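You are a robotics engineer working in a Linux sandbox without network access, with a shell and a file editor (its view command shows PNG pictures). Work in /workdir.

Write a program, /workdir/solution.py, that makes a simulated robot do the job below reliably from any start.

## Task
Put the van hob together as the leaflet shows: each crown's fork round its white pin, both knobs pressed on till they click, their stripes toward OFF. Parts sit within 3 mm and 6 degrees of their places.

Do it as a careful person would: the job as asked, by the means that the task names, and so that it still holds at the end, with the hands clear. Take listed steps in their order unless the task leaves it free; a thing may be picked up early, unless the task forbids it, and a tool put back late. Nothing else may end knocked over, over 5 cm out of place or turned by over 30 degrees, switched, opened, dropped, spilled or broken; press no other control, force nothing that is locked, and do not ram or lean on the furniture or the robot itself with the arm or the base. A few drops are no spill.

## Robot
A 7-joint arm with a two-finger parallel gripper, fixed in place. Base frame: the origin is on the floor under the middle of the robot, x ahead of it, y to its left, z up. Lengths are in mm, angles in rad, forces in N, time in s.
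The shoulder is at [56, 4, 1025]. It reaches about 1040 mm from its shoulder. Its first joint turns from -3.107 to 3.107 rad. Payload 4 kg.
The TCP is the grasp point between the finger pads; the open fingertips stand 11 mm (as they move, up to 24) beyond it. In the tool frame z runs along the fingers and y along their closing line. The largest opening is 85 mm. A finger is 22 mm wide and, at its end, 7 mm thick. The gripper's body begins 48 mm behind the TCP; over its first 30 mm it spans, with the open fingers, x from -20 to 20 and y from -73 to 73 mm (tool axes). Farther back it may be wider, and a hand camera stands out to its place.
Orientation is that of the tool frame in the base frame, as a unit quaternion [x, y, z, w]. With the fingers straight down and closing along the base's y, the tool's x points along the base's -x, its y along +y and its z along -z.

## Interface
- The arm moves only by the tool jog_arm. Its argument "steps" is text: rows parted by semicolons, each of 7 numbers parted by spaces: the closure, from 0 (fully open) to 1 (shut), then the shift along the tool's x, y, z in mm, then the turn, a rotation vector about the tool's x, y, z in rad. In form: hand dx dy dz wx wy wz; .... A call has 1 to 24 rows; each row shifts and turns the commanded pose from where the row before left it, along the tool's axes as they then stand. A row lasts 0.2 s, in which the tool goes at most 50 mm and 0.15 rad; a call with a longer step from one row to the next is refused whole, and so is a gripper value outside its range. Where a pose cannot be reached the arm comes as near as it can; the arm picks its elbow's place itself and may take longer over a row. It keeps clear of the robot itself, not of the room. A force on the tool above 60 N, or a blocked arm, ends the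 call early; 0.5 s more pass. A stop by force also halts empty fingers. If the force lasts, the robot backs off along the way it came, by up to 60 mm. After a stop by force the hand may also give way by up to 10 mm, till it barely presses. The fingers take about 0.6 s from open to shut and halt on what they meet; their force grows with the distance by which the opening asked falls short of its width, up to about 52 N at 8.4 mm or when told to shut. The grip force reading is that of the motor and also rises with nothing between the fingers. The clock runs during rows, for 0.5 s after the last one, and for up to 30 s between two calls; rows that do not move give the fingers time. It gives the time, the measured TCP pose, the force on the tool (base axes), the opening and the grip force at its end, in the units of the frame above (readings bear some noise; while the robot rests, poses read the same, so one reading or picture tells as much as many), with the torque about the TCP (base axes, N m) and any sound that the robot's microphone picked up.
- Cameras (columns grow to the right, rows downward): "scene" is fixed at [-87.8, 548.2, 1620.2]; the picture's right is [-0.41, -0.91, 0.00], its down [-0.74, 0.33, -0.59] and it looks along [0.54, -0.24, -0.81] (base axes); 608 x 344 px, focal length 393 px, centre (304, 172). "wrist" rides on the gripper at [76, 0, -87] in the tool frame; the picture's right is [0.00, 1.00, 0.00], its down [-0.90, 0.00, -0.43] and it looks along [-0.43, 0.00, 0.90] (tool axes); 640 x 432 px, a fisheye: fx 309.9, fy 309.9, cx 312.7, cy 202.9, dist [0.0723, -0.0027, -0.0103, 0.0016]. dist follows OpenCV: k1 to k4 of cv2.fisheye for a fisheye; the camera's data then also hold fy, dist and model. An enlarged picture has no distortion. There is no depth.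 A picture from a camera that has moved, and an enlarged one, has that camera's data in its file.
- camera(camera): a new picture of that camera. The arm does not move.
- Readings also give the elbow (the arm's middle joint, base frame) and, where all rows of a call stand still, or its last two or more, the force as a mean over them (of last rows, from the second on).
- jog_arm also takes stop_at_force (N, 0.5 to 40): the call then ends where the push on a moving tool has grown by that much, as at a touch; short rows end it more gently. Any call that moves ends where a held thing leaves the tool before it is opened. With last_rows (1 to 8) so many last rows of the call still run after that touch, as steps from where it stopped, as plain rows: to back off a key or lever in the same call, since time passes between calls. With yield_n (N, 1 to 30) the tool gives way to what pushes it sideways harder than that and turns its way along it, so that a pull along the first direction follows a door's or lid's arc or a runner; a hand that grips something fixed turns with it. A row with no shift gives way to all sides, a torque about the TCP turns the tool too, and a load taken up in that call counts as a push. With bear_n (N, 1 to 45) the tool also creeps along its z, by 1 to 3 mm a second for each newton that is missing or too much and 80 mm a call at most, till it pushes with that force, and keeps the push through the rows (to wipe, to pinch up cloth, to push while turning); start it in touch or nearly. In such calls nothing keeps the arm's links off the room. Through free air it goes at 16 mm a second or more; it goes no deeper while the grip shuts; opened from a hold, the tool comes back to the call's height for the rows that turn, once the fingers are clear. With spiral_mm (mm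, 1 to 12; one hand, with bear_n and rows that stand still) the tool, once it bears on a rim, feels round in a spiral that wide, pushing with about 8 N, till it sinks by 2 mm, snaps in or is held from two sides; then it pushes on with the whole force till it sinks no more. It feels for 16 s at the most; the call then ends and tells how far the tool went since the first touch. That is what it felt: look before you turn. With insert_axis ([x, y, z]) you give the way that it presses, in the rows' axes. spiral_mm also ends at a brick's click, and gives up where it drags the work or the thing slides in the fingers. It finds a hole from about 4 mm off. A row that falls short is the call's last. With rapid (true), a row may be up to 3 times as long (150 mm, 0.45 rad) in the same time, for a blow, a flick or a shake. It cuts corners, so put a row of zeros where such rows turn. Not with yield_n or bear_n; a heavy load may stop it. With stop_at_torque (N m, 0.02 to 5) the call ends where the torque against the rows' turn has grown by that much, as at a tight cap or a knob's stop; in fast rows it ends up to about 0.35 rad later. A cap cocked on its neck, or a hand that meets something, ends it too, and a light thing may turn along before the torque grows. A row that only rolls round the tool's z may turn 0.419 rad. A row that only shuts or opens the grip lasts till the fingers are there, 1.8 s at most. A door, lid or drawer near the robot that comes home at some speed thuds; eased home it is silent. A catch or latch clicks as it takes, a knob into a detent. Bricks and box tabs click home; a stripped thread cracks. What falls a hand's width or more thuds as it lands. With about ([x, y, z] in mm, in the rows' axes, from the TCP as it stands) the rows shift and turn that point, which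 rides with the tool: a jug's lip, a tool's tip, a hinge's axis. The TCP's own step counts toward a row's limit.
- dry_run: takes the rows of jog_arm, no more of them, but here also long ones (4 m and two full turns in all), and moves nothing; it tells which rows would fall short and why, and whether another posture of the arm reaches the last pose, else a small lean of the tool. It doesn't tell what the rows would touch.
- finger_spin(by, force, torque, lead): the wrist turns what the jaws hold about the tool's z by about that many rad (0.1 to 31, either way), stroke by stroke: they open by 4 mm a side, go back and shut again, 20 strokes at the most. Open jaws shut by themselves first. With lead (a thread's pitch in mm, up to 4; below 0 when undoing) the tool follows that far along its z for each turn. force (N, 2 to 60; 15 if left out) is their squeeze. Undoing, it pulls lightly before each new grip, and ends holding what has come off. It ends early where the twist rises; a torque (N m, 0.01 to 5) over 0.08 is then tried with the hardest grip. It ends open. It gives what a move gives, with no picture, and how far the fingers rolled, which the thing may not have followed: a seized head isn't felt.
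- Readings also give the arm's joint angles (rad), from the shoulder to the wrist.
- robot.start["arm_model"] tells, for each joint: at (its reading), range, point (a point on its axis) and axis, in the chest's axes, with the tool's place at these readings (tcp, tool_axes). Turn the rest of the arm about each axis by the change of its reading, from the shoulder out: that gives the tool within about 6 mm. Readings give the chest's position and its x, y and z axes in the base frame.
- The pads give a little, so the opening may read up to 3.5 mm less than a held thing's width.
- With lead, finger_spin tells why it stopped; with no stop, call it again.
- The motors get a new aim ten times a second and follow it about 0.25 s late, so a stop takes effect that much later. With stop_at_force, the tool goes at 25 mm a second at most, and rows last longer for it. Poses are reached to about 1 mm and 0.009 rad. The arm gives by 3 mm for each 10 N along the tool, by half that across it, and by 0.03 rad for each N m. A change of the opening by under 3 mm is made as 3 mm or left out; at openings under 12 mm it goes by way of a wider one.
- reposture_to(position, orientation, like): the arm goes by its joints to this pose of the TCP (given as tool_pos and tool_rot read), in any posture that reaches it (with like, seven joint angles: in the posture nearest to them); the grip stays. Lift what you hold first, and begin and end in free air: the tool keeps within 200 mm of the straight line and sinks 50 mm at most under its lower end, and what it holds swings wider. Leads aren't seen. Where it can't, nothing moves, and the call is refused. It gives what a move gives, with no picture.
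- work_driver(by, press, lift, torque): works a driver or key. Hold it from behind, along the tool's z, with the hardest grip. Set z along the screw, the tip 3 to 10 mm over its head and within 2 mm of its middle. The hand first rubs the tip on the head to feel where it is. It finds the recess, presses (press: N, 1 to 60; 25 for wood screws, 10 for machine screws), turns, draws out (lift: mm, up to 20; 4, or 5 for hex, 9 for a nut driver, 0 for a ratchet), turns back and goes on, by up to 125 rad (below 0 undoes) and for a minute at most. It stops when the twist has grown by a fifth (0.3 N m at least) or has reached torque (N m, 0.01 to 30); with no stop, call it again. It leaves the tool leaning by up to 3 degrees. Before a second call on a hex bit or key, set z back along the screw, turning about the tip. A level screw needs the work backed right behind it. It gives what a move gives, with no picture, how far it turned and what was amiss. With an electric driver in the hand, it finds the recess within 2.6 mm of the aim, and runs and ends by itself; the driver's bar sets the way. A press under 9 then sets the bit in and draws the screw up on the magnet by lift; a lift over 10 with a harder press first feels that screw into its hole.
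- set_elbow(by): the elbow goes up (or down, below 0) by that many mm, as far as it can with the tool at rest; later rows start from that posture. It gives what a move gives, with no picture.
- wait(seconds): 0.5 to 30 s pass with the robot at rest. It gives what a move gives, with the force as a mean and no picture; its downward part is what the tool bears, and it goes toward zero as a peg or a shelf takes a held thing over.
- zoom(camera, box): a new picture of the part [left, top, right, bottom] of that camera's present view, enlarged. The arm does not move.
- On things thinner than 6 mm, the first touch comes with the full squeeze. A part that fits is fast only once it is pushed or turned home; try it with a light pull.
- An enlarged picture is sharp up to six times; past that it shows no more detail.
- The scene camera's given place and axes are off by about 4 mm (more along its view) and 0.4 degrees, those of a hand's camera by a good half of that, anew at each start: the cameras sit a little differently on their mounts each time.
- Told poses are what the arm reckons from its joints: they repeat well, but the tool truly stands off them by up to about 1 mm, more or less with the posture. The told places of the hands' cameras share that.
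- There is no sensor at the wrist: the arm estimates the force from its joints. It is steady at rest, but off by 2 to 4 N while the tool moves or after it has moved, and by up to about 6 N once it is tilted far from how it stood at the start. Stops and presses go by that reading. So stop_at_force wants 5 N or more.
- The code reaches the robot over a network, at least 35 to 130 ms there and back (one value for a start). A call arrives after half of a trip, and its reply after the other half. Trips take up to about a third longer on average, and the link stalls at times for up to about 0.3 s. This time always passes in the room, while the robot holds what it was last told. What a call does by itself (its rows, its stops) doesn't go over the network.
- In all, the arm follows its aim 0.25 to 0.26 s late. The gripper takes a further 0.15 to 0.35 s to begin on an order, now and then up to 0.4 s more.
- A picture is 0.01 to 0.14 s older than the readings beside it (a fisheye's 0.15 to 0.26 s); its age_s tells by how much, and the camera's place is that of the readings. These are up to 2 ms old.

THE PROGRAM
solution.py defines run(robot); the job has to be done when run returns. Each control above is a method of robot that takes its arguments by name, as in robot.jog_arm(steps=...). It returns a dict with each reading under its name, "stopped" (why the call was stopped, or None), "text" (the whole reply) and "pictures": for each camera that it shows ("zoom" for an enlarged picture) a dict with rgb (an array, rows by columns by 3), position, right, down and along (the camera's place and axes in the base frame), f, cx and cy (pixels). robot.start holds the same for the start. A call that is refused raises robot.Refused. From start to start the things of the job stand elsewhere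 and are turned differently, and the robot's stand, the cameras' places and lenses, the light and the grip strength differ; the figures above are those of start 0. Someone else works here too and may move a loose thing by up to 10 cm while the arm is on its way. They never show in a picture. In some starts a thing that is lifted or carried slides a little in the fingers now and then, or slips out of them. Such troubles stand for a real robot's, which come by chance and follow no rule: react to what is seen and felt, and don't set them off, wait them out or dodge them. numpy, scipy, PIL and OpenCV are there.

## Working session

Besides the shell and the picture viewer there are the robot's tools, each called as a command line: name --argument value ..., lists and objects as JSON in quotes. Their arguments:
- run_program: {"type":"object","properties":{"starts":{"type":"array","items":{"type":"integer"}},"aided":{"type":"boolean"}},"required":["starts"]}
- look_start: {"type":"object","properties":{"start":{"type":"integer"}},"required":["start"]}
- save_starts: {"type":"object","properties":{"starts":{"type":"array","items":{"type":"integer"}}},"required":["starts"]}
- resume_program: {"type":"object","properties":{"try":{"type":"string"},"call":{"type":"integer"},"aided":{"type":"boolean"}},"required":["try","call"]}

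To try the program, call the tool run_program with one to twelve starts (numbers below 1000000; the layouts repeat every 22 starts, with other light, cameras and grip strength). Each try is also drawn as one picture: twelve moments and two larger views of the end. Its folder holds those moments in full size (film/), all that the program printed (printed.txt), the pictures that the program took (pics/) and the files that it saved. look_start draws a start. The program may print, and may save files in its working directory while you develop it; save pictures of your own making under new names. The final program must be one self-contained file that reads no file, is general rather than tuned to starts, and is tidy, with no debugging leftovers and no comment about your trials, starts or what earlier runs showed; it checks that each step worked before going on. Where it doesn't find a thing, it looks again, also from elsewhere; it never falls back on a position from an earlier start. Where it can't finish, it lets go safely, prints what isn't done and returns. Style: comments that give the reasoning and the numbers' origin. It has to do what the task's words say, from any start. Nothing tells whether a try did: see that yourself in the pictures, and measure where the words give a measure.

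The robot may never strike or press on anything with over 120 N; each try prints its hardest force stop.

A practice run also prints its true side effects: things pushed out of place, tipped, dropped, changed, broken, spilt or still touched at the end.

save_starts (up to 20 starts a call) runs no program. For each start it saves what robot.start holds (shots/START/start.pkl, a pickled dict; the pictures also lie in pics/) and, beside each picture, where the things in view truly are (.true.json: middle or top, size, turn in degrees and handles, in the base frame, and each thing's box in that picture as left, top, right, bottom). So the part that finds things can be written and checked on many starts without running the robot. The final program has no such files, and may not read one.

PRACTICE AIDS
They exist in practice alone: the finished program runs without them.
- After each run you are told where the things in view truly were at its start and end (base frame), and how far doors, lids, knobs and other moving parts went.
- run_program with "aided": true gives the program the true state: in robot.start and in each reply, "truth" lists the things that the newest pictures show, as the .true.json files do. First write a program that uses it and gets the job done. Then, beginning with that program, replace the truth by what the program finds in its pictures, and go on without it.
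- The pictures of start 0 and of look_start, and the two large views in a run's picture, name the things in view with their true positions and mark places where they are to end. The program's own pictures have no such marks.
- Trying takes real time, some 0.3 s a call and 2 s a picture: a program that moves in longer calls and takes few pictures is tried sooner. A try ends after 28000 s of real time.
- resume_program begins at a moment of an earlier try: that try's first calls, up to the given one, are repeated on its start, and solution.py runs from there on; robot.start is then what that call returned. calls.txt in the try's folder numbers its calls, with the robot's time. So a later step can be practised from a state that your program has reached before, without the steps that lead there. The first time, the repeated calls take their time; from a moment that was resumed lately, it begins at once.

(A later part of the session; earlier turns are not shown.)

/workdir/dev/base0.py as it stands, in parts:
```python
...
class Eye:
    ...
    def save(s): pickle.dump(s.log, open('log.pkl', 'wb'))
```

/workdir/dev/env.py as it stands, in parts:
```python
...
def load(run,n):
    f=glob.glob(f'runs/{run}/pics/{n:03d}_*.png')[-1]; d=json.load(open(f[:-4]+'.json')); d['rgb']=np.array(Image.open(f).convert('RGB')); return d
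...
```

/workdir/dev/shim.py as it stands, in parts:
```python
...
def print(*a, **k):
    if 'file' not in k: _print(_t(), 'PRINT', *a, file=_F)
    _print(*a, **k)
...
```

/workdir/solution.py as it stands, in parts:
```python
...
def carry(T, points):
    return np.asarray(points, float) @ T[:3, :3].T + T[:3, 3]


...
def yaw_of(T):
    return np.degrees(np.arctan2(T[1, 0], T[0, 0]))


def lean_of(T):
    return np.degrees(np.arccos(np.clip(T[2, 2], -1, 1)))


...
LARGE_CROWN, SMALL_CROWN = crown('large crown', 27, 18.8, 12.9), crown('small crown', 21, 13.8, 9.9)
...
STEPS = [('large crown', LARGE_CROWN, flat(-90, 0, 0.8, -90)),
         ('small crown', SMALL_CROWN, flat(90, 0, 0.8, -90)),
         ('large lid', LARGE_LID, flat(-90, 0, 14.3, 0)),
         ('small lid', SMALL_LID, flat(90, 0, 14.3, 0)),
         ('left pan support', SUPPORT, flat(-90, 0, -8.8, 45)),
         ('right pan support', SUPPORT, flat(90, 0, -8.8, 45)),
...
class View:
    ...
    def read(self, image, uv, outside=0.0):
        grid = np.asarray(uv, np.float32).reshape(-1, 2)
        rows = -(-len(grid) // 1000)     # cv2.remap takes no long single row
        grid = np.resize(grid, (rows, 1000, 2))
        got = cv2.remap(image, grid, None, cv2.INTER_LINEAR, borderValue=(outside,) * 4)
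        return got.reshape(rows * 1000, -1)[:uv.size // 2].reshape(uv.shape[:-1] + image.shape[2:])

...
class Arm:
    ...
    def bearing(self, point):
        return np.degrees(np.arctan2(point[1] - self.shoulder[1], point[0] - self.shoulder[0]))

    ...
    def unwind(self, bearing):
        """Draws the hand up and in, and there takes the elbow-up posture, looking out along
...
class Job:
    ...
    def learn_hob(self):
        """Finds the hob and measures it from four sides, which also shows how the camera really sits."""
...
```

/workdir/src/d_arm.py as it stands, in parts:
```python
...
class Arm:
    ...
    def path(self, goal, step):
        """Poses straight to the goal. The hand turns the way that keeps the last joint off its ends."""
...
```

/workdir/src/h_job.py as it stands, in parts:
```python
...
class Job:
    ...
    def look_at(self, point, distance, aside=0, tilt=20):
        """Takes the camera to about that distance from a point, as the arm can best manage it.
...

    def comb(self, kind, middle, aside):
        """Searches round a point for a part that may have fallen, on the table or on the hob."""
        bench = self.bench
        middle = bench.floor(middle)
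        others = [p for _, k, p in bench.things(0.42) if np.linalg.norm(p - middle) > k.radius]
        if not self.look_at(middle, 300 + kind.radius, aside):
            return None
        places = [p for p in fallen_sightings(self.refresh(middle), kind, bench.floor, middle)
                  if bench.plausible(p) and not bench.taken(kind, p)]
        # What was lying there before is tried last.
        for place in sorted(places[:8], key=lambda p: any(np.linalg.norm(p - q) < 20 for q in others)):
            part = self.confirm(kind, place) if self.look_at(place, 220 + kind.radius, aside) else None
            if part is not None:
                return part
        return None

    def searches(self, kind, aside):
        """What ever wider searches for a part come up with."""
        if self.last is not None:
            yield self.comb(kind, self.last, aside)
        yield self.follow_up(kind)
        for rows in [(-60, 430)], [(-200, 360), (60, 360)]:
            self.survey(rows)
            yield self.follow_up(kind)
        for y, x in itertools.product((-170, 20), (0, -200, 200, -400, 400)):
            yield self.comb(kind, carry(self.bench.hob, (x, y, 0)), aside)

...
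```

View /workdir/pics/m34.png

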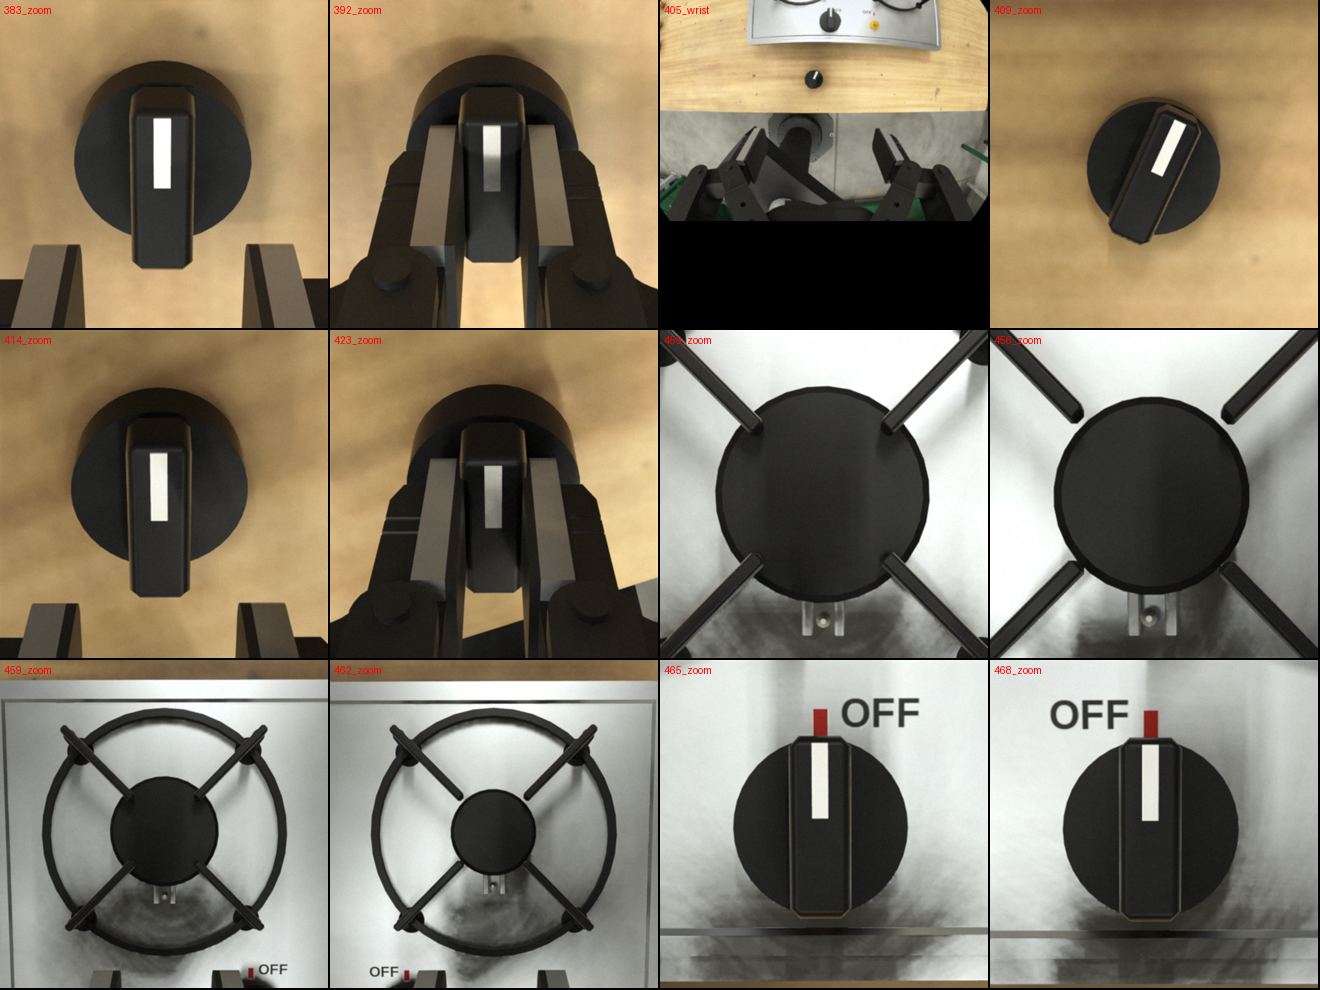

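run_program --starts '[40,41,42,43,44,45,46,47,48,49,50,52]' --aided false

```text
start 40: the program ran to its end; ended at 626 s after 387 calls; force stops 0; side effects: none; picture: runs/025_start40/film.png
truly, at the start (base frame, mm): large burner crown middle [693.0, -26.0, 750.0], turned 14.0 degrees; large burner lid middle [186.0, 550.0, 747.0], turned -51.0 degrees; small burner crown middle [216.0, 413.0, 750.0], turned -31.0 degrees; small burner lid middle [583.0, 49.0, 747.0], turned 80.0 degrees; pan support middle [327.0, 612.0, 764.0], turned -51.0 degrees; pan support middle [742.0, 109.0, 764.0], turned 131.0 degrees; hob knob middle [509.0, 133.0, 753.0], turned 161.0 degrees; hob knob middle [484.0, 68.0, 753.0], turned 60.0 degrees; van hob middle [534.0, 336.0, 771.0], turned -45.0 degrees
truly, at the end (base frame, mm): large burner crown middle [484.0, 414.0, 793.0], turned -45.0 degrees; large burner lid middle [489.0, 418.0, 804.0], turned -35.0 degrees; small burner crown middle [611.0, 286.0, 793.0], turned -45.0 degrees; small burner lid middle [615.0, 290.0, 804.0], turned 49.0 degrees; pan support middle [616.0, 290.0, 798.0], turned -135.0 degrees; pan support middle [488.0, 418.0, 798.0], turned 135.0 degrees; hob knob middle [452.0, 311.0, 797.0], turned -45.0 degrees; hob knob middle [508.0, 254.0, 797.0], turned -45.0 degrees; van hob middle [534.0, 336.0, 771.0], turned -45.0 degrees
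The hob is together.

start 41: the program ran to its end; ended at 892 s after 509 calls; force stops 0; side effects: none; picture: runs/025_start41/film.png
truly, at the start (base frame, mm): large burner crown middle [419.0, 249.0, 750.0], turned 120.0 degrees; large burner lid middle [176.0, 488.0, 747.0], turned -130.0 degrees; small burner crown middle [352.0, 426.0, 750.0], turned -141.0 degrees; small burner lid middle [705.0, 54.0, 747.0], turned 166.0 degrees; pan support middle [380.0, 618.0, 764.0], turned 180.0 degrees; pan support middle [950.0, 181.0, 764.0], turned -27.0 degrees; hob knob middle [558.0, 160.0, 753.0], turned 123.0 degrees; hob knob middle [772.0, 20.0, 753.0], turned 168.0 degrees; terminal thumb nut middle [204.0, 645.0, 751.0], turned -45.0 degrees; terminal thumb nut middle [164.0, 685.0, 751.0], turned -45.0 degrees; terminal thumb nut middle [246.0, 687.0, 751.0], turned -45.0 degrees; terminal thumb nut middle [206.0, 727.0, 751.0], turned -45.0 degrees
truly, at the end (base frame, mm): large burner crown middle [555.0, 413.0, 793.0], turned -45.0 degrees; large burner lid middle [559.0, 417.0, 804.0], turned -100.0 degrees; small burner crown middle [682.0, 286.0, 793.0], turned -46.0 degrees; small burner lid middle [686.0, 290.0, 804.0], turned -163.0 degrees; pan support middle [559.0, 418.0, 798.0], turned 135.0 degrees; pan support middle [686.0, 290.0, 798.0], turned 45.0 degrees; hob knob middle [523.0, 311.0, 797.0], turned -44.0 degrees; hob knob middle [579.0, 254.0, 797.0], turned -44.0 degrees; van hob middle [605.0, 336.0, 771.0], turned -45.0 degrees
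Trying again: the small crown is not where it was.
Trying again: the arm stopped: stopped in row 16: the held thing left the tool; the commanded pose is now the measured one.
The hob is together.

start 42: the program ran to its end; ended at 580 s after 378 calls; force stops 0; side effects: none; picture: runs/025_start42/film.png
truly, at the start (base frame, mm): large burner crown middle [650.0, -108.0, 750.0], turned 31.0 degrees; large burner lid middle [220.0, 324.0, 747.0], turned 15.0 degrees; small burner crown middle [255.0, 477.0, 750.0], turned -123.0 degrees; small burner lid middle [480.0, 64.0, 747.0], turned -146.0 degrees; pan support middle [406.0, 569.0, 764.0], turned 68.0 degrees; pan support middle [797.0, 21.0, 764.0], turned 110.0 degrees; hob knob middle [355.0, 416.0, 753.0], turned -169.0 degrees; hob knob middle [391.0, 169.0, 753.0], turned -39.0 degrees; van hob middle [534.0, 265.0, 771.0], turned -45.0 degrees
truly, at the end (base frame, mm): large burner crown middle [485.0, 343.0, 793.0], turned -44.0 degrees; large burner lid middle [488.0, 347.0, 804.0], turned -75.0 degrees; small burner crown middle [612.0, 215.0, 793.0], turned -45.0 degrees; small burner lid middle [616.0, 218.0, 804.0], turned 138.0 degrees; pan support middle [489.0, 347.0, 798.0], turned 135.0 degrees; pan support middle [615.0, 219.0, 798.0], turned -135.0 degrees; hob knob middle [452.0, 240.0, 797.0], turned -45.0 degrees; hob knob middle [508.0, 183.0, 797.0], turned -45.0 degrees; van hob middle [534.0, 265.0, 771.0], turned -45.0 degrees
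The hob is together.

start 43: the program ran to its end; ended at 634 s after 387 calls; force stops 0; side effects: none; picture: runs/025_start43/film.png
truly, at the start (base frame, mm): large burner crown middle [682.0, 38.0, 750.0], turned 144.0 degrees; large burner lid middle [243.0, 465.0, 747.0], turned -24.0 degrees; small burner crown middle [329.0, 337.0, 750.0], turned -147.0 degrees; small burner lid middle [827.0, 20.0, 747.0], turned 74.0 degrees; pan support middle [354.0, 617.0, 764.0], turned -96.0 degrees; pan support middle [910.0, 155.0, 764.0], turned -2.0 degrees; hob knob middle [433.0, 290.0, 753.0], turned 66.0 degrees; hob knob middle [593.0, 84.0, 753.0], turned 26.0 degrees; van hob middle [605.0, 336.0, 771.0], turned -45.0 degrees
truly, at the end (base frame, mm): large burner crown middle [555.0, 413.0, 793.0], turned -46.0 degrees; large burner lid middle [559.0, 417.0, 804.0], turned -114.0 degrees; small burner crown middle [682.0, 286.0, 793.0], turned -44.0 degrees; small burner lid middle [686.0, 291.0, 804.0], turned 104.0 degrees; pan support middle [559.0, 417.0, 798.0], turned -135.0 degrees; pan support middle [686.0, 291.0, 798.0], turned 45.0 degrees; hob knob middle [579.0, 254.0, 797.0], turned -45.0 degrees; hob knob middle [523.0, 311.0, 797.0], turned -45.0 degrees; van hob middle [605.0, 336.0, 771.0], turned -45.0 degrees
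The hob is together.

start 44: the program ran to its end; ended at 669 s after 403 calls; force stops 0; side effects: none; picture: runs/025_start44/film.png
truly, at the start (base frame, mm): large burner crown middle [602.0, 24.0, 750.0], turned 28.0 degrees; large burner lid middle [188.0, 468.0, 747.0], turned -75.0 degrees; small burner crown middle [283.0, 399.0, 750.0], turned -70.0 degrees; small burner lid middle [672.0, -47.0, 747.0], turned -128.0 degrees; pan support middle [346.0, 580.0, 764.0], turned -128.0 degrees; pan support middle [812.0, 105.0, 764.0], turned 37.0 degrees; hob knob middle [435.0, 168.0, 753.0], turned -82.0 degrees; hob knob middle [742.0, 6.0, 753.0], turned 80.0 degrees; van hob middle [569.0, 301.0, 771.0], turned -45.0 degrees; terminal thumb nut middle [168.0, 610.0, 751.0], turned -45.0 degrees; terminal thumb nut middle [211.0, 652.0, 751.0], turned -45.0 degrees
truly, at the end (base frame, mm): large burner crown middle [519.0, 378.0, 793.0], turned -45.0 degrees; large burner lid middle [523.0, 382.0, 804.0], turned -30.0 degrees; small burner crown middle [647.0, 250.0, 793.0], turned -44.0 degrees; small burner lid middle [651.0, 255.0, 804.0], turned -128.0 degrees; pan support middle [651.0, 254.0, 798.0], turned 135.0 degrees; pan support middle [524.0, 382.0, 798.0], turned 45.0 degrees; hob knob middle [487.0, 275.0, 797.0], turned -45.0 degrees; hob knob middle [544.0, 219.0, 797.0], turned -45.0 degrees; van hob middle [569.0, 301.0, 771.0], turned -45.0 degrees
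Trying again: the large crown is not where it was.
The hob is together.

start 45: the program ran to its end; ended at 613 s after 382 calls; force stops 0; side effects: none; picture: runs/025_start45/film.png
truly, at the start (base frame, mm): large burner crown middle [671.0, -37.0, 750.0], turned -125.0 degrees; large burner lid middle [455.0, 606.0, 747.0], turned 28.0 degrees; small burner crown middle [329.0, 284.0, 750.0], turned -108.0 degrees; small burner lid middle [782.0, -6.0, 747.0], turned -30.0 degrees; pan support middle [338.0, 489.0, 764.0], turned -138.0 degrees; pan support middle [895.0, 140.0, 764.0], turned 30.0 degrees; hob knob middle [494.0, 165.0, 753.0], turned 60.0 degrees; hob knob middle [581.0, 40.0, 753.0], turned 177.0 degrees; van hob middle [569.0, 301.0, 771.0], turned -45.0 degrees
truly, at the end (base frame, mm): large burner crown middle [520.0, 378.0, 793.0], turned -46.0 degrees; large burner lid middle [524.0, 382.0, 804.0], turned 12.0 degrees; small burner crown middle [647.0, 251.0, 793.0], turned -46.0 degrees; small burner lid middle [651.0, 255.0, 804.0], turned -1.0 degrees; pan support middle [524.0, 382.0, 798.0], turned -135.0 degrees; pan support middle [650.0, 255.0, 798.0], turned 135.0 degrees; hob knob middle [487.0, 275.0, 797.0], turned -45.0 degrees; hob knob middle [544.0, 219.0, 797.0], turned -45.0 degrees; van hob middle [569.0, 301.0, 771.0], turned -45.0 degrees
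The hob is together.

start 46: the program ran to its end; ended at 706 s after 420 calls; force stops 0; side effects: none; picture: runs/025_start46/film.png
truly, at the start (base frame, mm): large burner crown middle [743.0, -29.0, 750.0], turned 134.0 degrees; large burner lid middle [478.0, 159.0, 747.0], turned -13.0 degrees; small burner crown middle [236.0, 366.0, 750.0], turned 173.0 degrees; small burner lid middle [791.0, -125.0, 747.0], turned -14.0 degrees; pan support middle [501.0, 558.0, 764.0], turned -56.0 degrees; pan support middle [869.0, 54.0, 764.0], turned 54.0 degrees; hob knob middle [411.0, 393.0, 753.0], turned 68.0 degrees; hob knob middle [579.0, 36.0, 753.0], turned 96.0 degrees; van hob middle [640.0, 230.0, 771.0], turned -45.0 degrees; terminal thumb nut middle [239.0, 539.0, 751.0], turned -45.0 degrees; terminal thumb nut middle [281.0, 581.0, 751.0], turned -45.0 degrees
truly, at the end (base frame, mm): large burner crown middle [590.0, 308.0, 793.0], turned -46.0 degrees; large burner lid middle [594.0, 311.0, 804.0], turned 137.0 degrees; small burner crown middle [718.0, 180.0, 793.0], turned -45.0 degrees; small burner lid middle [722.0, 184.0, 804.0], turned 16.0 degrees; pan support middle [722.0, 184.0, 798.0], turned -135.0 degrees; pan support middle [595.0, 311.0, 798.0], turned 45.0 degrees; hob knob middle [558.0, 204.0, 797.0], turned -45.0 degrees; hob knob middle [615.0, 148.0, 797.0], turned -45.0 degrees; van hob middle [640.0, 230.0, 771.0], turned -45.0 degrees
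Trying again: the arm stopped: stopped in row 3: the held thing left the tool; the commanded pose is now the measured one.
The hob is together.

start 47: the program ran to its end; ended at 740 s after 459 calls; force stops 0; side effects: none; picture: runs/025_start47/film.png
truly, at the start (base frame, mm): large burner crown middle [401.0, 206.0, 750.0], turned -58.0 degrees; large burner lid middle [322.0, 475.0, 747.0], turned 122.0 degrees; small burner crown middle [283.0, 329.0, 750.0], turned 9.0 degrees; small burner lid middle [727.0, -55.0, 747.0], turned -126.0 degrees; pan support middle [412.0, 594.0, 764.0], turned 72.0 degrees; pan support middle [832.0, 134.0, 764.0], turned -13.0 degrees; hob knob middle [347.0, 269.0, 753.0], turned -35.0 degrees; hob knob middle [593.0, 63.0, 753.0], turned -37.0 degrees; van hob middle [569.0, 301.0, 771.0], turned -45.0 degrees
truly, at the end (base frame, mm): large burner crown middle [519.0, 378.0, 793.0], turned -44.0 degrees; large burner lid middle [523.0, 382.0, 804.0], turned 47.0 degrees; small burner crown middle [647.0, 251.0, 793.0], turned -44.0 degrees; small burner lid middle [651.0, 255.0, 804.0], turned -100.0 degrees; pan support middle [651.0, 255.0, 798.0], turned -45.0 degrees; pan support middle [523.0, 382.0, 798.0], turned -45.0 degrees; hob knob middle [487.0, 275.0, 797.0], turned -45.0 degrees; hob knob middle [544.0, 219.0, 797.0], turned -45.0 degrees; van hob middle [569.0, 301.0, 771.0], turned -45.0 degrees
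Trying again: the arm stopped: stopped in row 5: the held thing left the tool; the commanded pose is now the measured one.
Trying again: the arm stopped: stopped in row 5: the held thing left the tool; the commanded pose is now the measured one.
Trying again: the pan support is not where it was.
The hob is together.

start 48: the program ran to its end; ended at 724 s after 446 calls; force stops 0; side effects: none; picture: runs/025_start48/film.png
truly, at the start (base frame, mm): large burner crown middle [651.0, 23.0, 750.0], turned -1.0 degrees; large burner lid middle [316.0, 243.0, 747.0], turned -87.0 degrees; small burner crown middle [260.0, 330.0, 750.0], turned 50.0 degrees; small burner lid middle [674.0, -98.0, 747.0], turned -44.0 degrees; pan support middle [384.0, 530.0, 764.0], turned 149.0 degrees; pan support middle [805.0, 130.0, 764.0], turned -53.0 degrees; hob knob middle [215.0, 383.0, 753.0], turned 43.0 degrees; hob knob middle [413.0, 126.0, 753.0], turned 51.0 degrees; terminal thumb nut middle [133.0, 574.0, 751.0], turned -45.0 degrees; terminal thumb nut middle [93.0, 614.0, 751.0], turned -45.0 degrees; terminal thumb nut middle [175.0, 617.0, 751.0], turned -45.0 degrees; terminal thumb nut middle [136.0, 656.0, 751.0], turned -45.0 degrees; copper cell link middle [35.0, 672.0, 746.0], turned -49.0 degrees; terminal thumb nut middle [218.0, 659.0, 751.0], turned -45.0 degrees; terminal thumb nut middle [178.0, 699.0, 751.0], turned -45.0 degrees; copper cell link middle [78.0, 714.0, 746.0], turned -44.0 degrees
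truly, at the end (base frame, mm): large burner crown middle [484.0, 343.0, 793.0], turned -44.0 degrees; large burner lid middle [488.0, 347.0, 804.0], turned 63.0 degrees; small burner crown middle [612.0, 215.0, 793.0], turned -44.0 degrees; small burner lid middle [616.0, 219.0, 804.0], turned -44.0 degrees; pan support middle [615.0, 219.0, 798.0], turned 135.0 degrees; pan support middle [489.0, 347.0, 798.0], turned 45.0 degrees; hob knob middle [452.0, 240.0, 797.0], turned -45.0 degrees; hob knob middle [508.0, 183.0, 797.0], turned -45.0 degrees; van hob middle [534.0, 265.0, 771.0], turned -45.0 degrees
Trying again: the arm stopped: stopped in row 6: the held thing left the tool; the commanded pose is now the measured one.
Trying again: the arm stopped: stopped in row 5: the held thing left the tool; the commanded pose is now the measured one.
The hob is together.

start 49: the program ran to its end; ended at 628 s after 384 calls; force stops 0; side effects: none; picture: runs/025_start49/film.png
truly, at the start (base frame, mm): large burner crown middle [687.0, -84.0, 750.0], turned 172.0 degrees; large burner lid middle [425.0, 125.0, 747.0], turned -118.0 degrees; small burner crown middle [363.0, 417.0, 750.0], turned 132.0 degrees; small burner lid middle [554.0, 12.0, 747.0], turned 131.0 degrees; pan support middle [426.0, 607.0, 764.0], turned -96.0 degrees; pan support middle [804.0, 67.0, 764.0], turned -84.0 degrees; hob knob middle [481.0, 77.0, 753.0], turned -36.0 degrees; hob knob middle [617.0, -29.0, 753.0], turned -26.0 degrees; van hob middle [534.0, 265.0, 771.0], turned -45.0 degrees; hob leaflet middle [808.0, 406.0, 873.0], turned -46.0 degrees
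truly, at the end (base frame, mm): large burner crown middle [484.0, 343.0, 793.0], turned -46.0 degrees; large burner lid middle [488.0, 347.0, 804.0], turned -148.0 degrees; small burner crown middle [612.0, 215.0, 793.0], turned -45.0 degrees; small burner lid middle [616.0, 219.0, 804.0], turned 56.0 degrees; pan support middle [615.0, 220.0, 798.0], turned -45.0 degrees; pan support middle [487.0, 347.0, 798.0], turned 45.0 degrees; hob knob middle [508.0, 183.0, 797.0], turned -45.0 degrees; hob knob middle [452.0, 240.0, 797.0], turned -45.0 degrees; van hob middle [534.0, 265.0, 771.0], turned -45.0 degrees
The hob is together.

start 50: the program ran to its end; ended at 785 s after 472 calls; force stops 0; side effects: none; picture: runs/025_start50/film.png
truly, at the start (base frame, mm): large burner crown middle [675.0, -46.0, 750.0], turned -56.0 degrees; large burner lid middle [349.0, 403.0, 747.0], turned -133.0 degrees; small burner crown middle [285.0, 356.0, 750.0], turned 120.0 degrees; small burner lid middle [541.0, 36.0, 747.0], turned -91.0 degrees; pan support middle [462.0, 591.0, 764.0], turned 92.0 degrees; pan support middle [872.0, 35.0, 764.0], turned 138.0 degrees; hob knob middle [227.0, 393.0, 753.0], turned -94.0 degrees; hob knob middle [794.0, -83.0, 753.0], turned 95.0 degrees; van hob middle [569.0, 230.0, 771.0], turned -45.0 degrees
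truly, at the end (base frame, mm): large burner crown middle [520.0, 307.0, 793.0], turned -44.0 degrees; large burner lid middle [524.0, 312.0, 804.0], turned 39.0 degrees; small burner crown middle [647.0, 180.0, 793.0], turned -44.0 degrees; small burner lid middle [651.0, 184.0, 804.0], turned -151.0 degrees; pan support middle [651.0, 185.0, 798.0], turned 45.0 degrees; pan support middle [523.0, 311.0, 798.0], turned -135.0 degrees; hob knob middle [487.0, 204.0, 797.0], turned -45.0 degrees; hob knob middle [544.0, 148.0, 797.0], turned -45.0 degrees; van hob middle [569.0, 230.0, 771.0], turned -45.0 degrees
Trying again: the arm stopped: stopped in row 13: the held thing left the tool; the commanded pose is now the measured one.
Trying again: the arm stopped: stopped in row 5: the held thing left the tool; the commanded pose is now the measured one.
Trying again: the arm stopped: stopped in row 5: the held thing left the tool; the commanded pose is now the measured one.
The hob is together.

start 52: the program ran to its end; ended at 740 s after 433 calls; force stops 0; side effects: none; picture: runs/025_start52/film.png
truly, at the start (base frame, mm): large burner crown middle [668.0, -60.0, 750.0], turned 35.0 degrees; large burner lid middle [308.0, 343.0, 747.0], turned -31.0 degrees; small burner crown middle [199.0, 415.0, 750.0], turned -105.0 degrees; small burner lid middle [781.0, -109.0, 747.0], turned -31.0 degrees; pan support middle [380.0, 541.0, 764.0], turned 161.0 degrees; pan support middle [874.0, 93.0, 764.0], turned 76.0 degrees; hob knob middle [754.0, 26.0, 753.0], turned 45.0 degrees; hob knob middle [516.0, 107.0, 753.0], turned 167.0 degrees; van hob middle [605.0, 265.0, 771.0], turned -45.0 degrees
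truly, at the end (base frame, mm): large burner crown middle [555.0, 343.0, 793.0], turned -45.0 degrees; large burner lid middle [559.0, 347.0, 804.0], turned 29.0 degrees; small burner crown middle [682.0, 216.0, 793.0], turned -44.0 degrees; small burner lid middle [686.0, 220.0, 804.0], turned 3.0 degrees; pan support middle [686.0, 219.0, 798.0], turned 45.0 degrees; pan support middle [559.0, 347.0, 798.0], turned 45.0 degrees; hob knob middle [523.0, 240.0, 797.0], turned -45.0 degrees; hob knob middle [579.0, 183.0, 797.0], turned -45.0 degrees; van hob middle [605.0, 265.0, 771.0], turned -45.0 degrees
Trying again: the large crown is not where it was.
Trying again: the arm stopped: stopped in row 5: the held thing left the tool; the commanded pose is now the measured one.
The hob is together.
```

```bash
cd /workdir && python - <<'E'
import numpy as np
D={40:[(534,336),(484,414,-45),(489,418),(611,286,-45),(615,290),(488,418,135),(616,290,-135),(452,311,-45),(508,254,-45)],
41:[(605,336),(555,413,-45),(559,417),(682,286,-46),(686,290),(559,418,135),(686,290,45),(523,311,-44),(579,254,-44)],
42:[(534,265),(485,343,-44),(488,347),(612,215,-45),(616,218),(489,347,135),(615,219,-135),(452,240,-45),(508,183,-45)],
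43:[(605,336),(555,413,-46),(559,417),(682,286,-44),(686,291),(559,417,-135),(686,291,45),(523,311,-45),(579,254,-45)],
44:[(569,301),(519,378,-45),(523,382),(647,250,-44),(651,255),(524,382,45),(651,254,135),(487,275,-45),(544,219,-45)],
45:[(569,301),(520,378,-46),(524,382),(647,251,-46),(651,255),(524,382,-135),(650,255,135),(487,275,-45),(544,219,-45)],
46:[(640,230),(590,308,-46),(594,311),(718,180,-45),(722,184),(595,311,45),(722,184,-135),(558,204,-45),(615,148,-45)],
47:[(569,301),(519,378,-44),(523,382),(647,251,-44),(651,255),(523,382,-45),(651,255,-45),(487,275,-45),(544,219,-45)],
48:[(534,265),(484,343,-44),(488,347),(612,215,-44),(616,219),(489,347,45),(615,219,135),(452,240,-45),(508,183,-45)],
49:[(534,265),(484,343,-46),(488,347),(612,215,-45),(616,219),(487,347,45),(615,220,-45),(452,240,-45),(508,183,-45)],
50:[(569,230),(520,307,-44),(524,312),(647,180,-44),(651,184),(523,311,-135),(651,185,45),(487,204,-45),(544,148,-45)],
52:[(605,265),(555,343,-45),(559,347),(682,216,-44),(686,220),(559,347,45),(686,219,45),(523,240,-45),(579,183,-45)]}
c=np.sqrt(.5); R=np.array([[c,c],[-c,c]])
seat=np.array([(-90,19.45),(-90,25),(90,19.45),(90,25),(-90,25),(90,25),(-40,-76),(40,-76)])
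for k,v in D.items():
    e=[np.linalg.norm(np.array(p[:2])-v[0]-R@s) for p,s in zip(v[1:],seat)]
    print(k,np.round(e,1),'max turn',max(abs((p[2]+90)%90-45) for p in v[1:] if len(p)>2))
from PIL import Image, ImageDraw
import glob,os
fs=sorted(glob.glob('runs/025_start41/pics/*.png')); print(' '.join(os.path.basename(f)[:-4] for f in fs))
fs=fs[9:]
n=12; S=110
W=Image.new('RGB',(n*S,(len(fs)+n-1)//n*S))
for i,f in enumerate(fs):
    im=Image.open(f).convert('RGB'); im.thumbnail((S-2,S-2))
    ImageDraw.Draw(im).text((2,2),os.path.basename(f)[:3],fill=(255,0,0)); W.paste(im,(i%n*S,i//n*S))
W.save('pics/m41.png')
E
```

```text
40 [0.6 1.2 0.4 0.3 0.7 0.7 0.5 0.5] max turn 0
41 [0.4 0.3 0.4 0.3 0.7 0.3 0.5 0.5] max turn 1
42 [1.1 0.7 0.6 1.2 1.2 0.3 0.5 0.5] max turn 1
43 [0.4 0.3 0.4 1.  0.3 1.  0.5 0.5] max turn 1
44 [0.4 0.3 1.3 0.7 1.  1.2 0.5 0.5] max turn 1
45 [1.  1.  0.6 0.7 1.  0.3 0.5 0.5] max turn 1
46 [0.6 0.3 0.6 0.7 1.  0.7 0.5 0.5] max turn 1
47 [0.4 0.3 0.6 0.7 0.3 0.7 0.5 0.5] max turn 1
48 [0.6 0.7 0.6 0.7 1.2 0.3 0.5 0.5] max turn 1
49 [0.6 0.7 0.6 0.7 1.2 1.  0.5 0.5] max turn 1
50 [1.  1.2 0.6 0.7 0.3 1.2 0.5 0.5] max turn 1
52 [0.6 0.7 1.  1.  0.7 0.3 0.5 0.5] max turn 1
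000_scene 000_wrist 006_wrist 009_zoom 013_zoom 017_zoom 021_zoom 030_wrist 033_wrist 037_wrist 041_wrist 044_wrist 047_zoom 053_zoom 064_zoom 071_zoom 074_zoom 084_zoom 092_wrist 095_zoom 101_zoom 112_wrist 116_zoom 121_zoom 131_zoom 145_wrist 149_zoom 152_zoom 156_zoom 159_zoom 163_zoom 166_zoom 170_zoom 173_zoom 177_wrist 179_zoom 182_wrist 185_wrist 189_wrist 192_wrist 195_wrist 197_zoom 201_wrist 204_wrist 207_wrist 210_wrist 214_wrist 217_wrist 220_wrist 223_wrist 226_wrist 228_zoom 232_wrist 236_zoom 240_zoom 250_zoom 256_zoom 258_zoom 267_zoom 274_wrist 276_zoom 282_zoom 291_zoom 299_zoom 301_zoom 309_zoom 317_wrist 319_zoom 324_zoom 333_zoom 340_zoom 342_zoom 350_zoom 357_wrist 360_zoom 365_zoom 374_zoom 381_zoom 383_zoom 391_zoom 398_wrist 401_zoom 406_zoom 415_zoom 422_zoom 424_zoom 432_zoom 439_wrist 441_zoom 448_zoom 457_zoom 463_zoom 465_zoom 485_zoom 492_wrist 494_zoom 499_zoom 509_zoom 515_zoom 517_zoom 535_zoom 541_zoom 544_zoom 547_zoom 550_zoom 553_zoom 556_zoom
```

View /workdir/pics/m41.png

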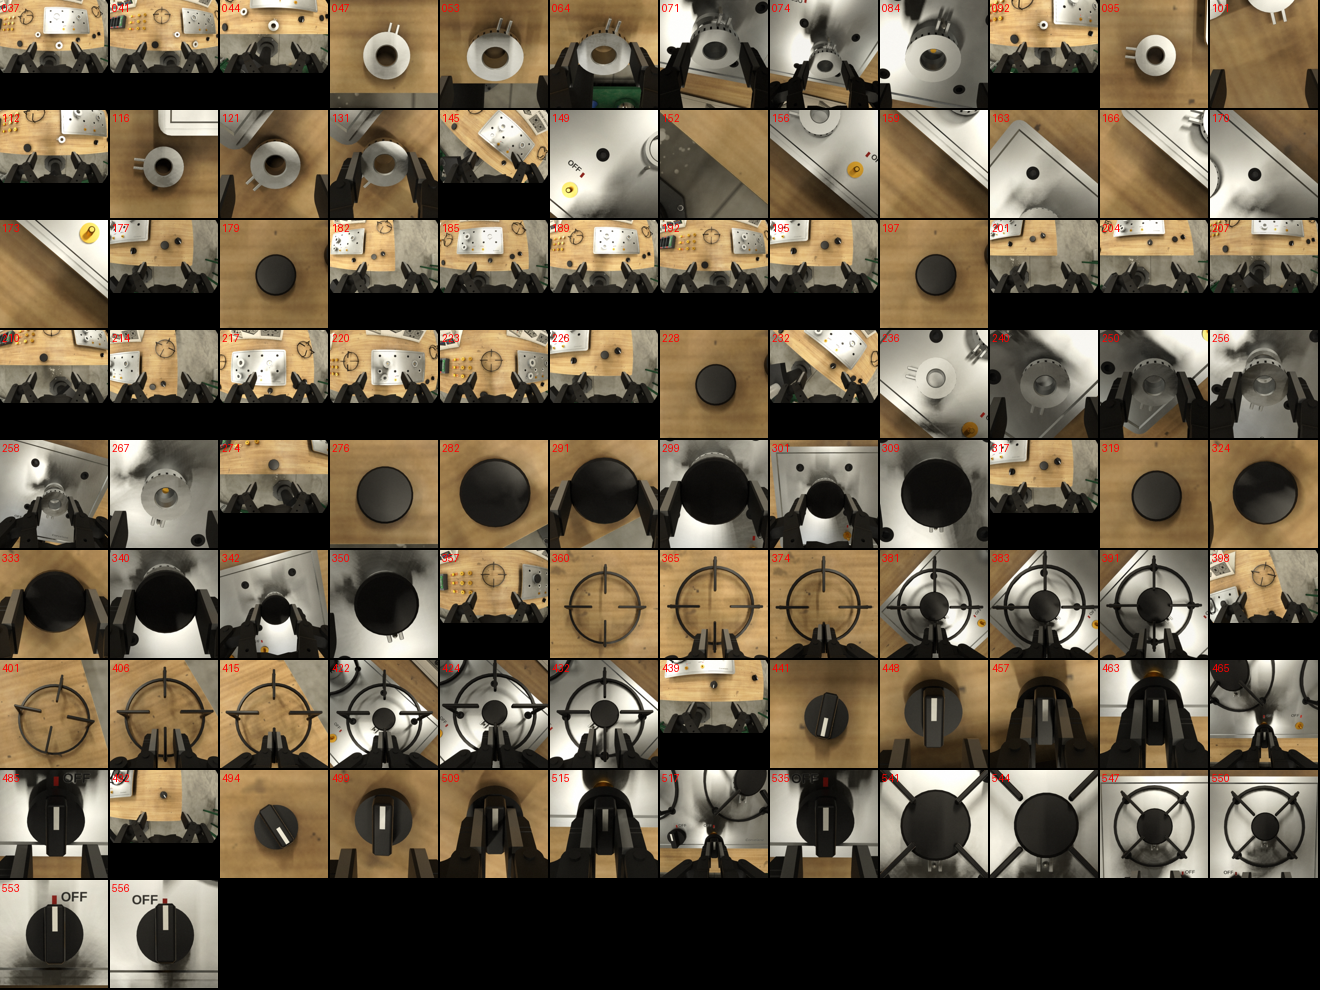

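```bash
cd /workdir && cat dev/env.py | head -60; cat runs/025_start41/pics/145_wrist.json; python - <<'E'
from PIL import Image
W=Image.new('RGB',(1280,864))
for i,n in enumerate(['145_wrist','232_wrist','185_wrist','217_wrist']):
    W.paste(Image.open(f'runs/025_start41/pics/{n}.png').convert('RGB'),(i%2*640,i//2*432))
W.save('pics/m41b.png')
E
```

```text
import pickle, json, glob, sys, os
from PIL import Image
for f in sorted(glob.glob('/workdir/src/*.py'))+['/workdir/dev/dbg.py']: exec(compile(open(f).read(), f, 'exec'))
def load(run,n):
    f=glob.glob(f'runs/{run}/pics/{n:03d}_*.png')[-1]; d=json.load(open(f[:-4]+'.json')); d['rgb']=np.array(Image.open(f).convert('RGB')); return d
def views(run):
    """Views of a logged run, in order."""
    L = pickle.load(open(f'/workdir/runs/{run}/log.pkl','rb'))
    fs = sorted((f for f in glob.glob(f'/workdir/runs/{run}/pics/*.png') if not os.path.basename(f).startswith('000_')), key=lambda f: int(os.path.basename(f).split('_')[0]))
    assert len(fs) >= len(L), (len(fs), len(L))
    for f, l in zip(fs, L): l['file'] = f
    return L
def mk(l, mount=None):
    d = dict(l['pic']); d['rgb'] = np.array(Image.open(l['file']).convert('RGB'))
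    v = View(d, l['mount'] if mount is None else mount); v.hide([carry(l['T'], s) for s in hand_solids(l['gap'])]); return v
NAMES={'large burner crown':LARGE_CROWN,'small burner crown':SMALL_CROWN,'large burner lid':LARGE_LID,'small burner lid':SMALL_LID,'hob knob':KNOB,'pan support':SUPPORT}
def true_pose(t):
    k=NAMES[t['name']]; x,y,_=t['centre']; z=t['foot_top_z'][0]
    if 'crown' in t['name']: return flat(x,y,z,t['yaw']-90)@pose((-5.5,0,0))
    return flat(x,y,z,t['yaw']+(90 if k is KNOB else 45))
class Fake:
    def __init__(s,i): s.start=pickle.load(open(f'/workdir/shots/{i}/start.pkl','rb'))
def hob_of(run):
    line=next(l for l in open('/workdir/runs/%s/dev.txt'%run) if 'learn_hob' in l)
    n=[float(x) for x in re.findall(r'-?\d+\.?\d*', line.split('learn_hob')[1])]; return flat(*n[:4])
def bench_of(run):
    L=views(run); b=Bench(hob_of(run))
    for l in [l for l in L[:12] if l['tag']=='survey' or l['up']=='survey'][:4]:
        v=mk(l); b.scan(v, v.on_plane(np.array([312.,150]), b.table), 270)
    return b
KN={k.name:k for k in KINDS}
def cases():
    out=[]
    for r in sorted(glob.glob('/workdir/runs/*/cases.pkl')):
        run=r.split('/')[-2]; L=views(run)
        for c in pickle.load(open(r,'rb')):
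            c.update(run=run,L=L,K=KN[c['kind']]); out.append(c)
    return out
{"position": [492.0, 343.1, 1113.9], "right": [0.9964, -0.0845, -0.0015], "down": [-0.084, -0.9924, 0.0908], "along": [-0.0091, -0.0903, -0.9959], "f": 309.9, "cx": 312.7, "cy": 202.9, "fy": 309.9, "dist": [0.0723, -0.0027, -0.0103, 0.0016], "model": "fisheye", "age_s": 0.224}
```

View /workdir/pics/m41b.png

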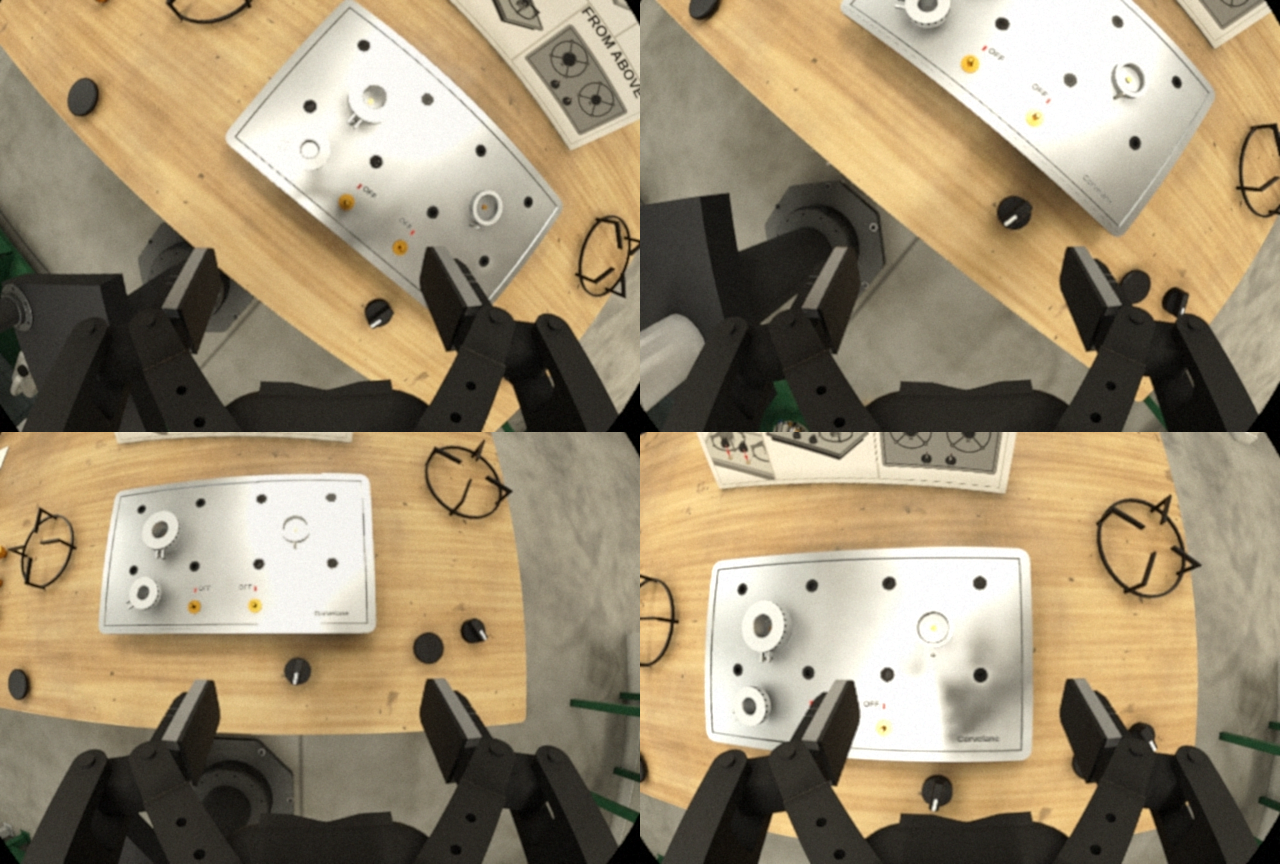

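```bash
cd /workdir && cp solution.py bak/solution_025.py && python - <<'E'
def sub(f,a,b):
    s=open(f).read(); assert s.count(a)==1,(f,a,s.count(a)); open(f,'w').write(s.replace(a,b))
f='src/h_job.py'
sub(f,"def comb(self, kind, middle, aside):","def comb(self, kind, middle, aside, tilt=20):")
sub(f,"self.look_at(middle, 300 + kind.radius, aside):","self.look_at(middle, 300 + kind.radius, aside, tilt):")
sub(f,"self.look_at(place, 220 + kind.radius, aside) else","self.look_at(place, 220 + kind.radius, aside, tilt) else")
sub(f,'''        """What ever wider searches for a part come up with."""
        if self.last is not None:
            yield self.comb(kind, self.last, aside)
''','''        """What ever wider searches for a part come up with. A steel part can vanish in the glare of
        the hob's plate, so the place where it was lost is looked at from above and then aslant."""
        for tilt in () if self.last is None else (20, 45):
            yield self.comb(kind, self.last, aside, tilt)
''')
E
cat src/*.py > solution.py; python -m py_compile solution.py; awk 'length>120' solution.py
```

```text
(no output)
```

run_program --starts '[41]' --aided false

```text
start 41: the program ran to its end; ended at 621 s after 400 calls; force stops 0; side effects: none; picture: runs/026_start41/film.png
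truly, at the start (base frame, mm): large burner crown middle [419.0, 249.0, 750.0], turned 120.0 degrees; large burner lid middle [176.0, 488.0, 747.0], turned -130.0 degrees; small burner crown middle [352.0, 426.0, 750.0], turned -141.0 degrees; small burner lid middle [705.0, 54.0, 747.0], turned 166.0 degrees; pan support middle [380.0, 618.0, 764.0], turned 180.0 degrees; pan support middle [950.0, 181.0, 764.0], turned -27.0 degrees; hob knob middle [558.0, 160.0, 753.0], turned 123.0 degrees; hob knob middle [772.0, 20.0, 753.0], turned 168.0 degrees; terminal thumb nut middle [204.0, 645.0, 751.0], turned -45.0 degrees; terminal thumb nut middle [164.0, 685.0, 751.0], turned -45.0 degrees; terminal thumb nut middle [246.0, 687.0, 751.0], turned -45.0 degrees; terminal thumb nut middle [206.0, 727.0, 751.0], turned -45.0 degrees
truly, at the end (base frame, mm): large burner crown middle [555.0, 413.0, 793.0], turned -44.0 degrees; large burner lid middle [559.0, 418.0, 804.0], turned -100.0 degrees; small burner crown middle [682.0, 286.0, 793.0], turned -44.0 degrees; small burner lid middle [686.0, 290.0, 804.0], turned -163.0 degrees; pan support middle [558.0, 417.0, 798.0], turned 135.0 degrees; pan support middle [687.0, 290.0, 798.0], turned 45.0 degrees; hob knob middle [523.0, 311.0, 797.0], turned -44.0 degrees; hob knob middle [579.0, 254.0, 797.0], turned -44.0 degrees; van hob middle [605.0, 336.0, 771.0], turned -45.0 degrees
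The hob is together.
```

```bash
cd /workdir && cat dev/rbuild.sh dev/resume.py; sed -n 112,135p runs/025_start41/calls.txt
```

```text
#!/bin/sh
# usage: rbuild.sh run start placed upto lastx lasty
cd /workdir; (cat src/*.py dev/shim.py dev/resume.py; cat <<X
def run(robot):
    job = restore(robot, '$1', $2, $3)
    try:
        job.arm.unwind(job.arm.bearing(job.bench.hob[:3, 3])); job.arm.open_to(85); job.survey([(-60, 430)])
        for n, (name, kind, seat) in enumerate(STEPS[$3:$4]):
            find = job.find
            def first(kind, aside):
                job.find = find; job.last = np.array([$5, $6, 750.]); return find(kind, aside)
            if n == 0: job.find = first
            job.fit_part(kind, seat); job.bench.placed.append((kind, seat))
        job.retire()
    finally: _pk.dump(_LOG, open('log.pkl', 'wb'))
X
) > solution.py; python3 -m py_compile solution.py

# ======== DEV RESUME
def restore(robot, run, start, placed):
    class F:
        def __init__(s): s.start = _pk.load(open('/workdir/shots/%d/start.pkl' % start, 'rb'))
    job = Job(F()); job.arm.robot = robot; job.arm.reply = robot.start
    line = next(l for l in open('/workdir/runs/%s/dev.txt' % run) if 'learn_hob' in l)
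    n = [float(x) for x in re.findall(r'-?\d+\.?\d*', line.split('learn_hob')[1])]
    job.bench = Bench(flat(*n[:4])); job.eye.mount = nudge(np.array(n[5:11]))
    job.bench.placed = [(k, s) for _, k, s in STEPS[:placed]]
    job.arm.closure = 1 - job.arm.gap / 85
    return job
112 197.2 s jog_arm
113 198.9 s jog_arm
114 200.8 s jog_arm
115 203.3 s reposture_to
116 204.8 s jog_arm
117 208.2 s jog_arm
118 209.3 s wait
119 209.3 s camera
120 229.5 s jog_arm
121 230.6 s wait
122 230.6 s zoom
123 238.8 s jog_arm
124 239.8 s wait
125 239.9 s zoom
126 247.4 s jog_arm
127 248.5 s wait
128 248.5 s zoom
129 255.5 s jog_arm
130 256.5 s wait
131 256.6 s zoom
132 264.4 s jog_arm
133 265.5 s wait
134 265.6 s zoom
135 273.7 s jog_arm
```

save_starts --starts '[41]'

```text
shots/41: start.pkl, pics/000_scene.true.json, pics/000_wrist.true.json
```

```bash
cd /workdir && (cat src/*.py; cat <<'X'

def run(robot):
    import pickle
    class F:
        def __init__(s): s.start = pickle.load(open('/workdir/shots/41/start.pkl', 'rb'))
    job = Job(F()); job.arm.robot = robot; job.arm.reply = robot.start
    start = robot.start; robot.start = F().start
    job.learn_hob()
    job.bench.placed = [(k, s) for _, k, s in STEPS[:1]]
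    job.arm.unwind(job.arm.bearing(job.bench.hob[:3, 3]))
    for tilt in 20, 45:
        for aside in 0, 40, -40:
            part = job.comb(SMALL_CROWN, np.array([494, 370, 790.]), aside, tilt)
            print(tilt, aside, None if part is None else (part[:3, 3].round(1), round(yaw_of(part), 1), round(lean_of(part), 1), carry(part, (5.5, 0, 10)).round(1)))
X
) > solution.py; python -m py_compile solution.py
```

```text
(no output)
```

resume_program --try "025_start41" --call 116 --aided false

```text
start 41: the program ran to its end; ended at 566 s after 119 calls; force stops 0; side effects: none; picture: runs/028_start41/film.png
truly, at the start (base frame, mm): large burner crown middle [419.0, 249.0, 750.0], turned 120.0 degrees; large burner lid middle [176.0, 488.0, 747.0], turned -130.0 degrees; small burner crown middle [352.0, 426.0, 750.0], turned -141.0 degrees; small burner lid middle [705.0, 54.0, 747.0], turned 166.0 degrees; pan support middle [380.0, 618.0, 764.0], turned 180.0 degrees; pan support middle [950.0, 181.0, 764.0], turned -27.0 degrees; hob knob middle [558.0, 160.0, 753.0], turned 123.0 degrees; hob knob middle [772.0, 20.0, 753.0], turned 168.0 degrees; terminal thumb nut middle [204.0, 645.0, 751.0], turned -45.0 degrees; terminal thumb nut middle [164.0, 685.0, 751.0], turned -45.0 degrees; terminal thumb nut middle [246.0, 687.0, 751.0], turned -45.0 degrees; terminal thumb nut middle [206.0, 727.0, 751.0], turned -45.0 degrees
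truly, at the end (base frame, mm): large burner crown middle [556.0, 414.0, 793.0], turned -44.0 degrees; large burner lid middle [176.0, 488.0, 747.0], turned -130.0 degrees; small burner crown middle [483.0, 371.0, 792.0], turned -109.0 degrees; small burner lid middle [705.0, 54.0, 747.0], turned 166.0 degrees; pan support middle [380.0, 618.0, 764.0], turned 180.0 degrees; pan support middle [950.0, 181.0, 764.0], turned -27.0 degrees; hob knob middle [558.0, 160.0, 753.0], turned 123.0 degrees; hob knob middle [772.0, 20.0, 753.0], turned 168.0 degrees; van hob middle [605.0, 336.0, 771.0], turned -45.0 degrees; terminal thumb nut middle [204.0, 645.0, 751.0], turned -45.0 degrees; terminal thumb nut middle [246.0, 687.0, 751.0], turned -45.0 degrees; terminal thumb nut middle [288.0, 730.0, 751.0], turned -45.0 degrees; terminal thumb nut middle [164.0, 685.0, 751.0], turned -45.0 degrees; terminal thumb nut middle [206.0, 727.0, 751.0], turned -45.0 degrees
20 0 None
20 40 None
20 -40 None
45 0 (array([486.8, 369.8, 783.6]), np.float64(159.9), np.float64(0.0), array([481.6, 371.7, 793.7]))
45 40 (array([487.1, 369.4, 783.6]), np.float64(159.3), np.float64(0.1), array([481.9, 371.3, 793.6]))
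45 -40 (array([487. , 370.4, 783.6]), np.float64(160.5), np.float64(0.0), array([481.8, 372.2, 793.6]))
```

```bash
cd /workdir && cat src/*.py > solution.py && python -m py_compile solution.py && mkdir -p bak/src_029 && cp src/*.py bak/src_029/ && diff bak/solution_025.py solution.py
```

```text
1221c1221
<     def comb(self, kind, middle, aside):
---
>     def comb(self, kind, middle, aside, tilt=20):
1226c1226
<         if not self.look_at(middle, 300 + kind.radius, aside):
---
>         if not self.look_at(middle, 300 + kind.radius, aside, tilt):
1232c1232
<             part = self.confirm(kind, place) if self.look_at(place, 220 + kind.radius, aside) else None
---
>             part = self.confirm(kind, place) if self.look_at(place, 220 + kind.radius, aside, tilt) else None
1238,1240c1238,1241
<         """What ever wider searches for a part come up with."""
<         if self.last is not None:
<             yield self.comb(kind, self.last, aside)
---
>         """What ever wider searches for a part come up with. A steel part can vanish in the glare of
>         the hob's plate, so the place where it was lost is looked at from above and then aslant."""
>         for tilt in () if self.last is None else (20, 45):
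>             yield self.comb(kind, self.last, aside, tilt)
```

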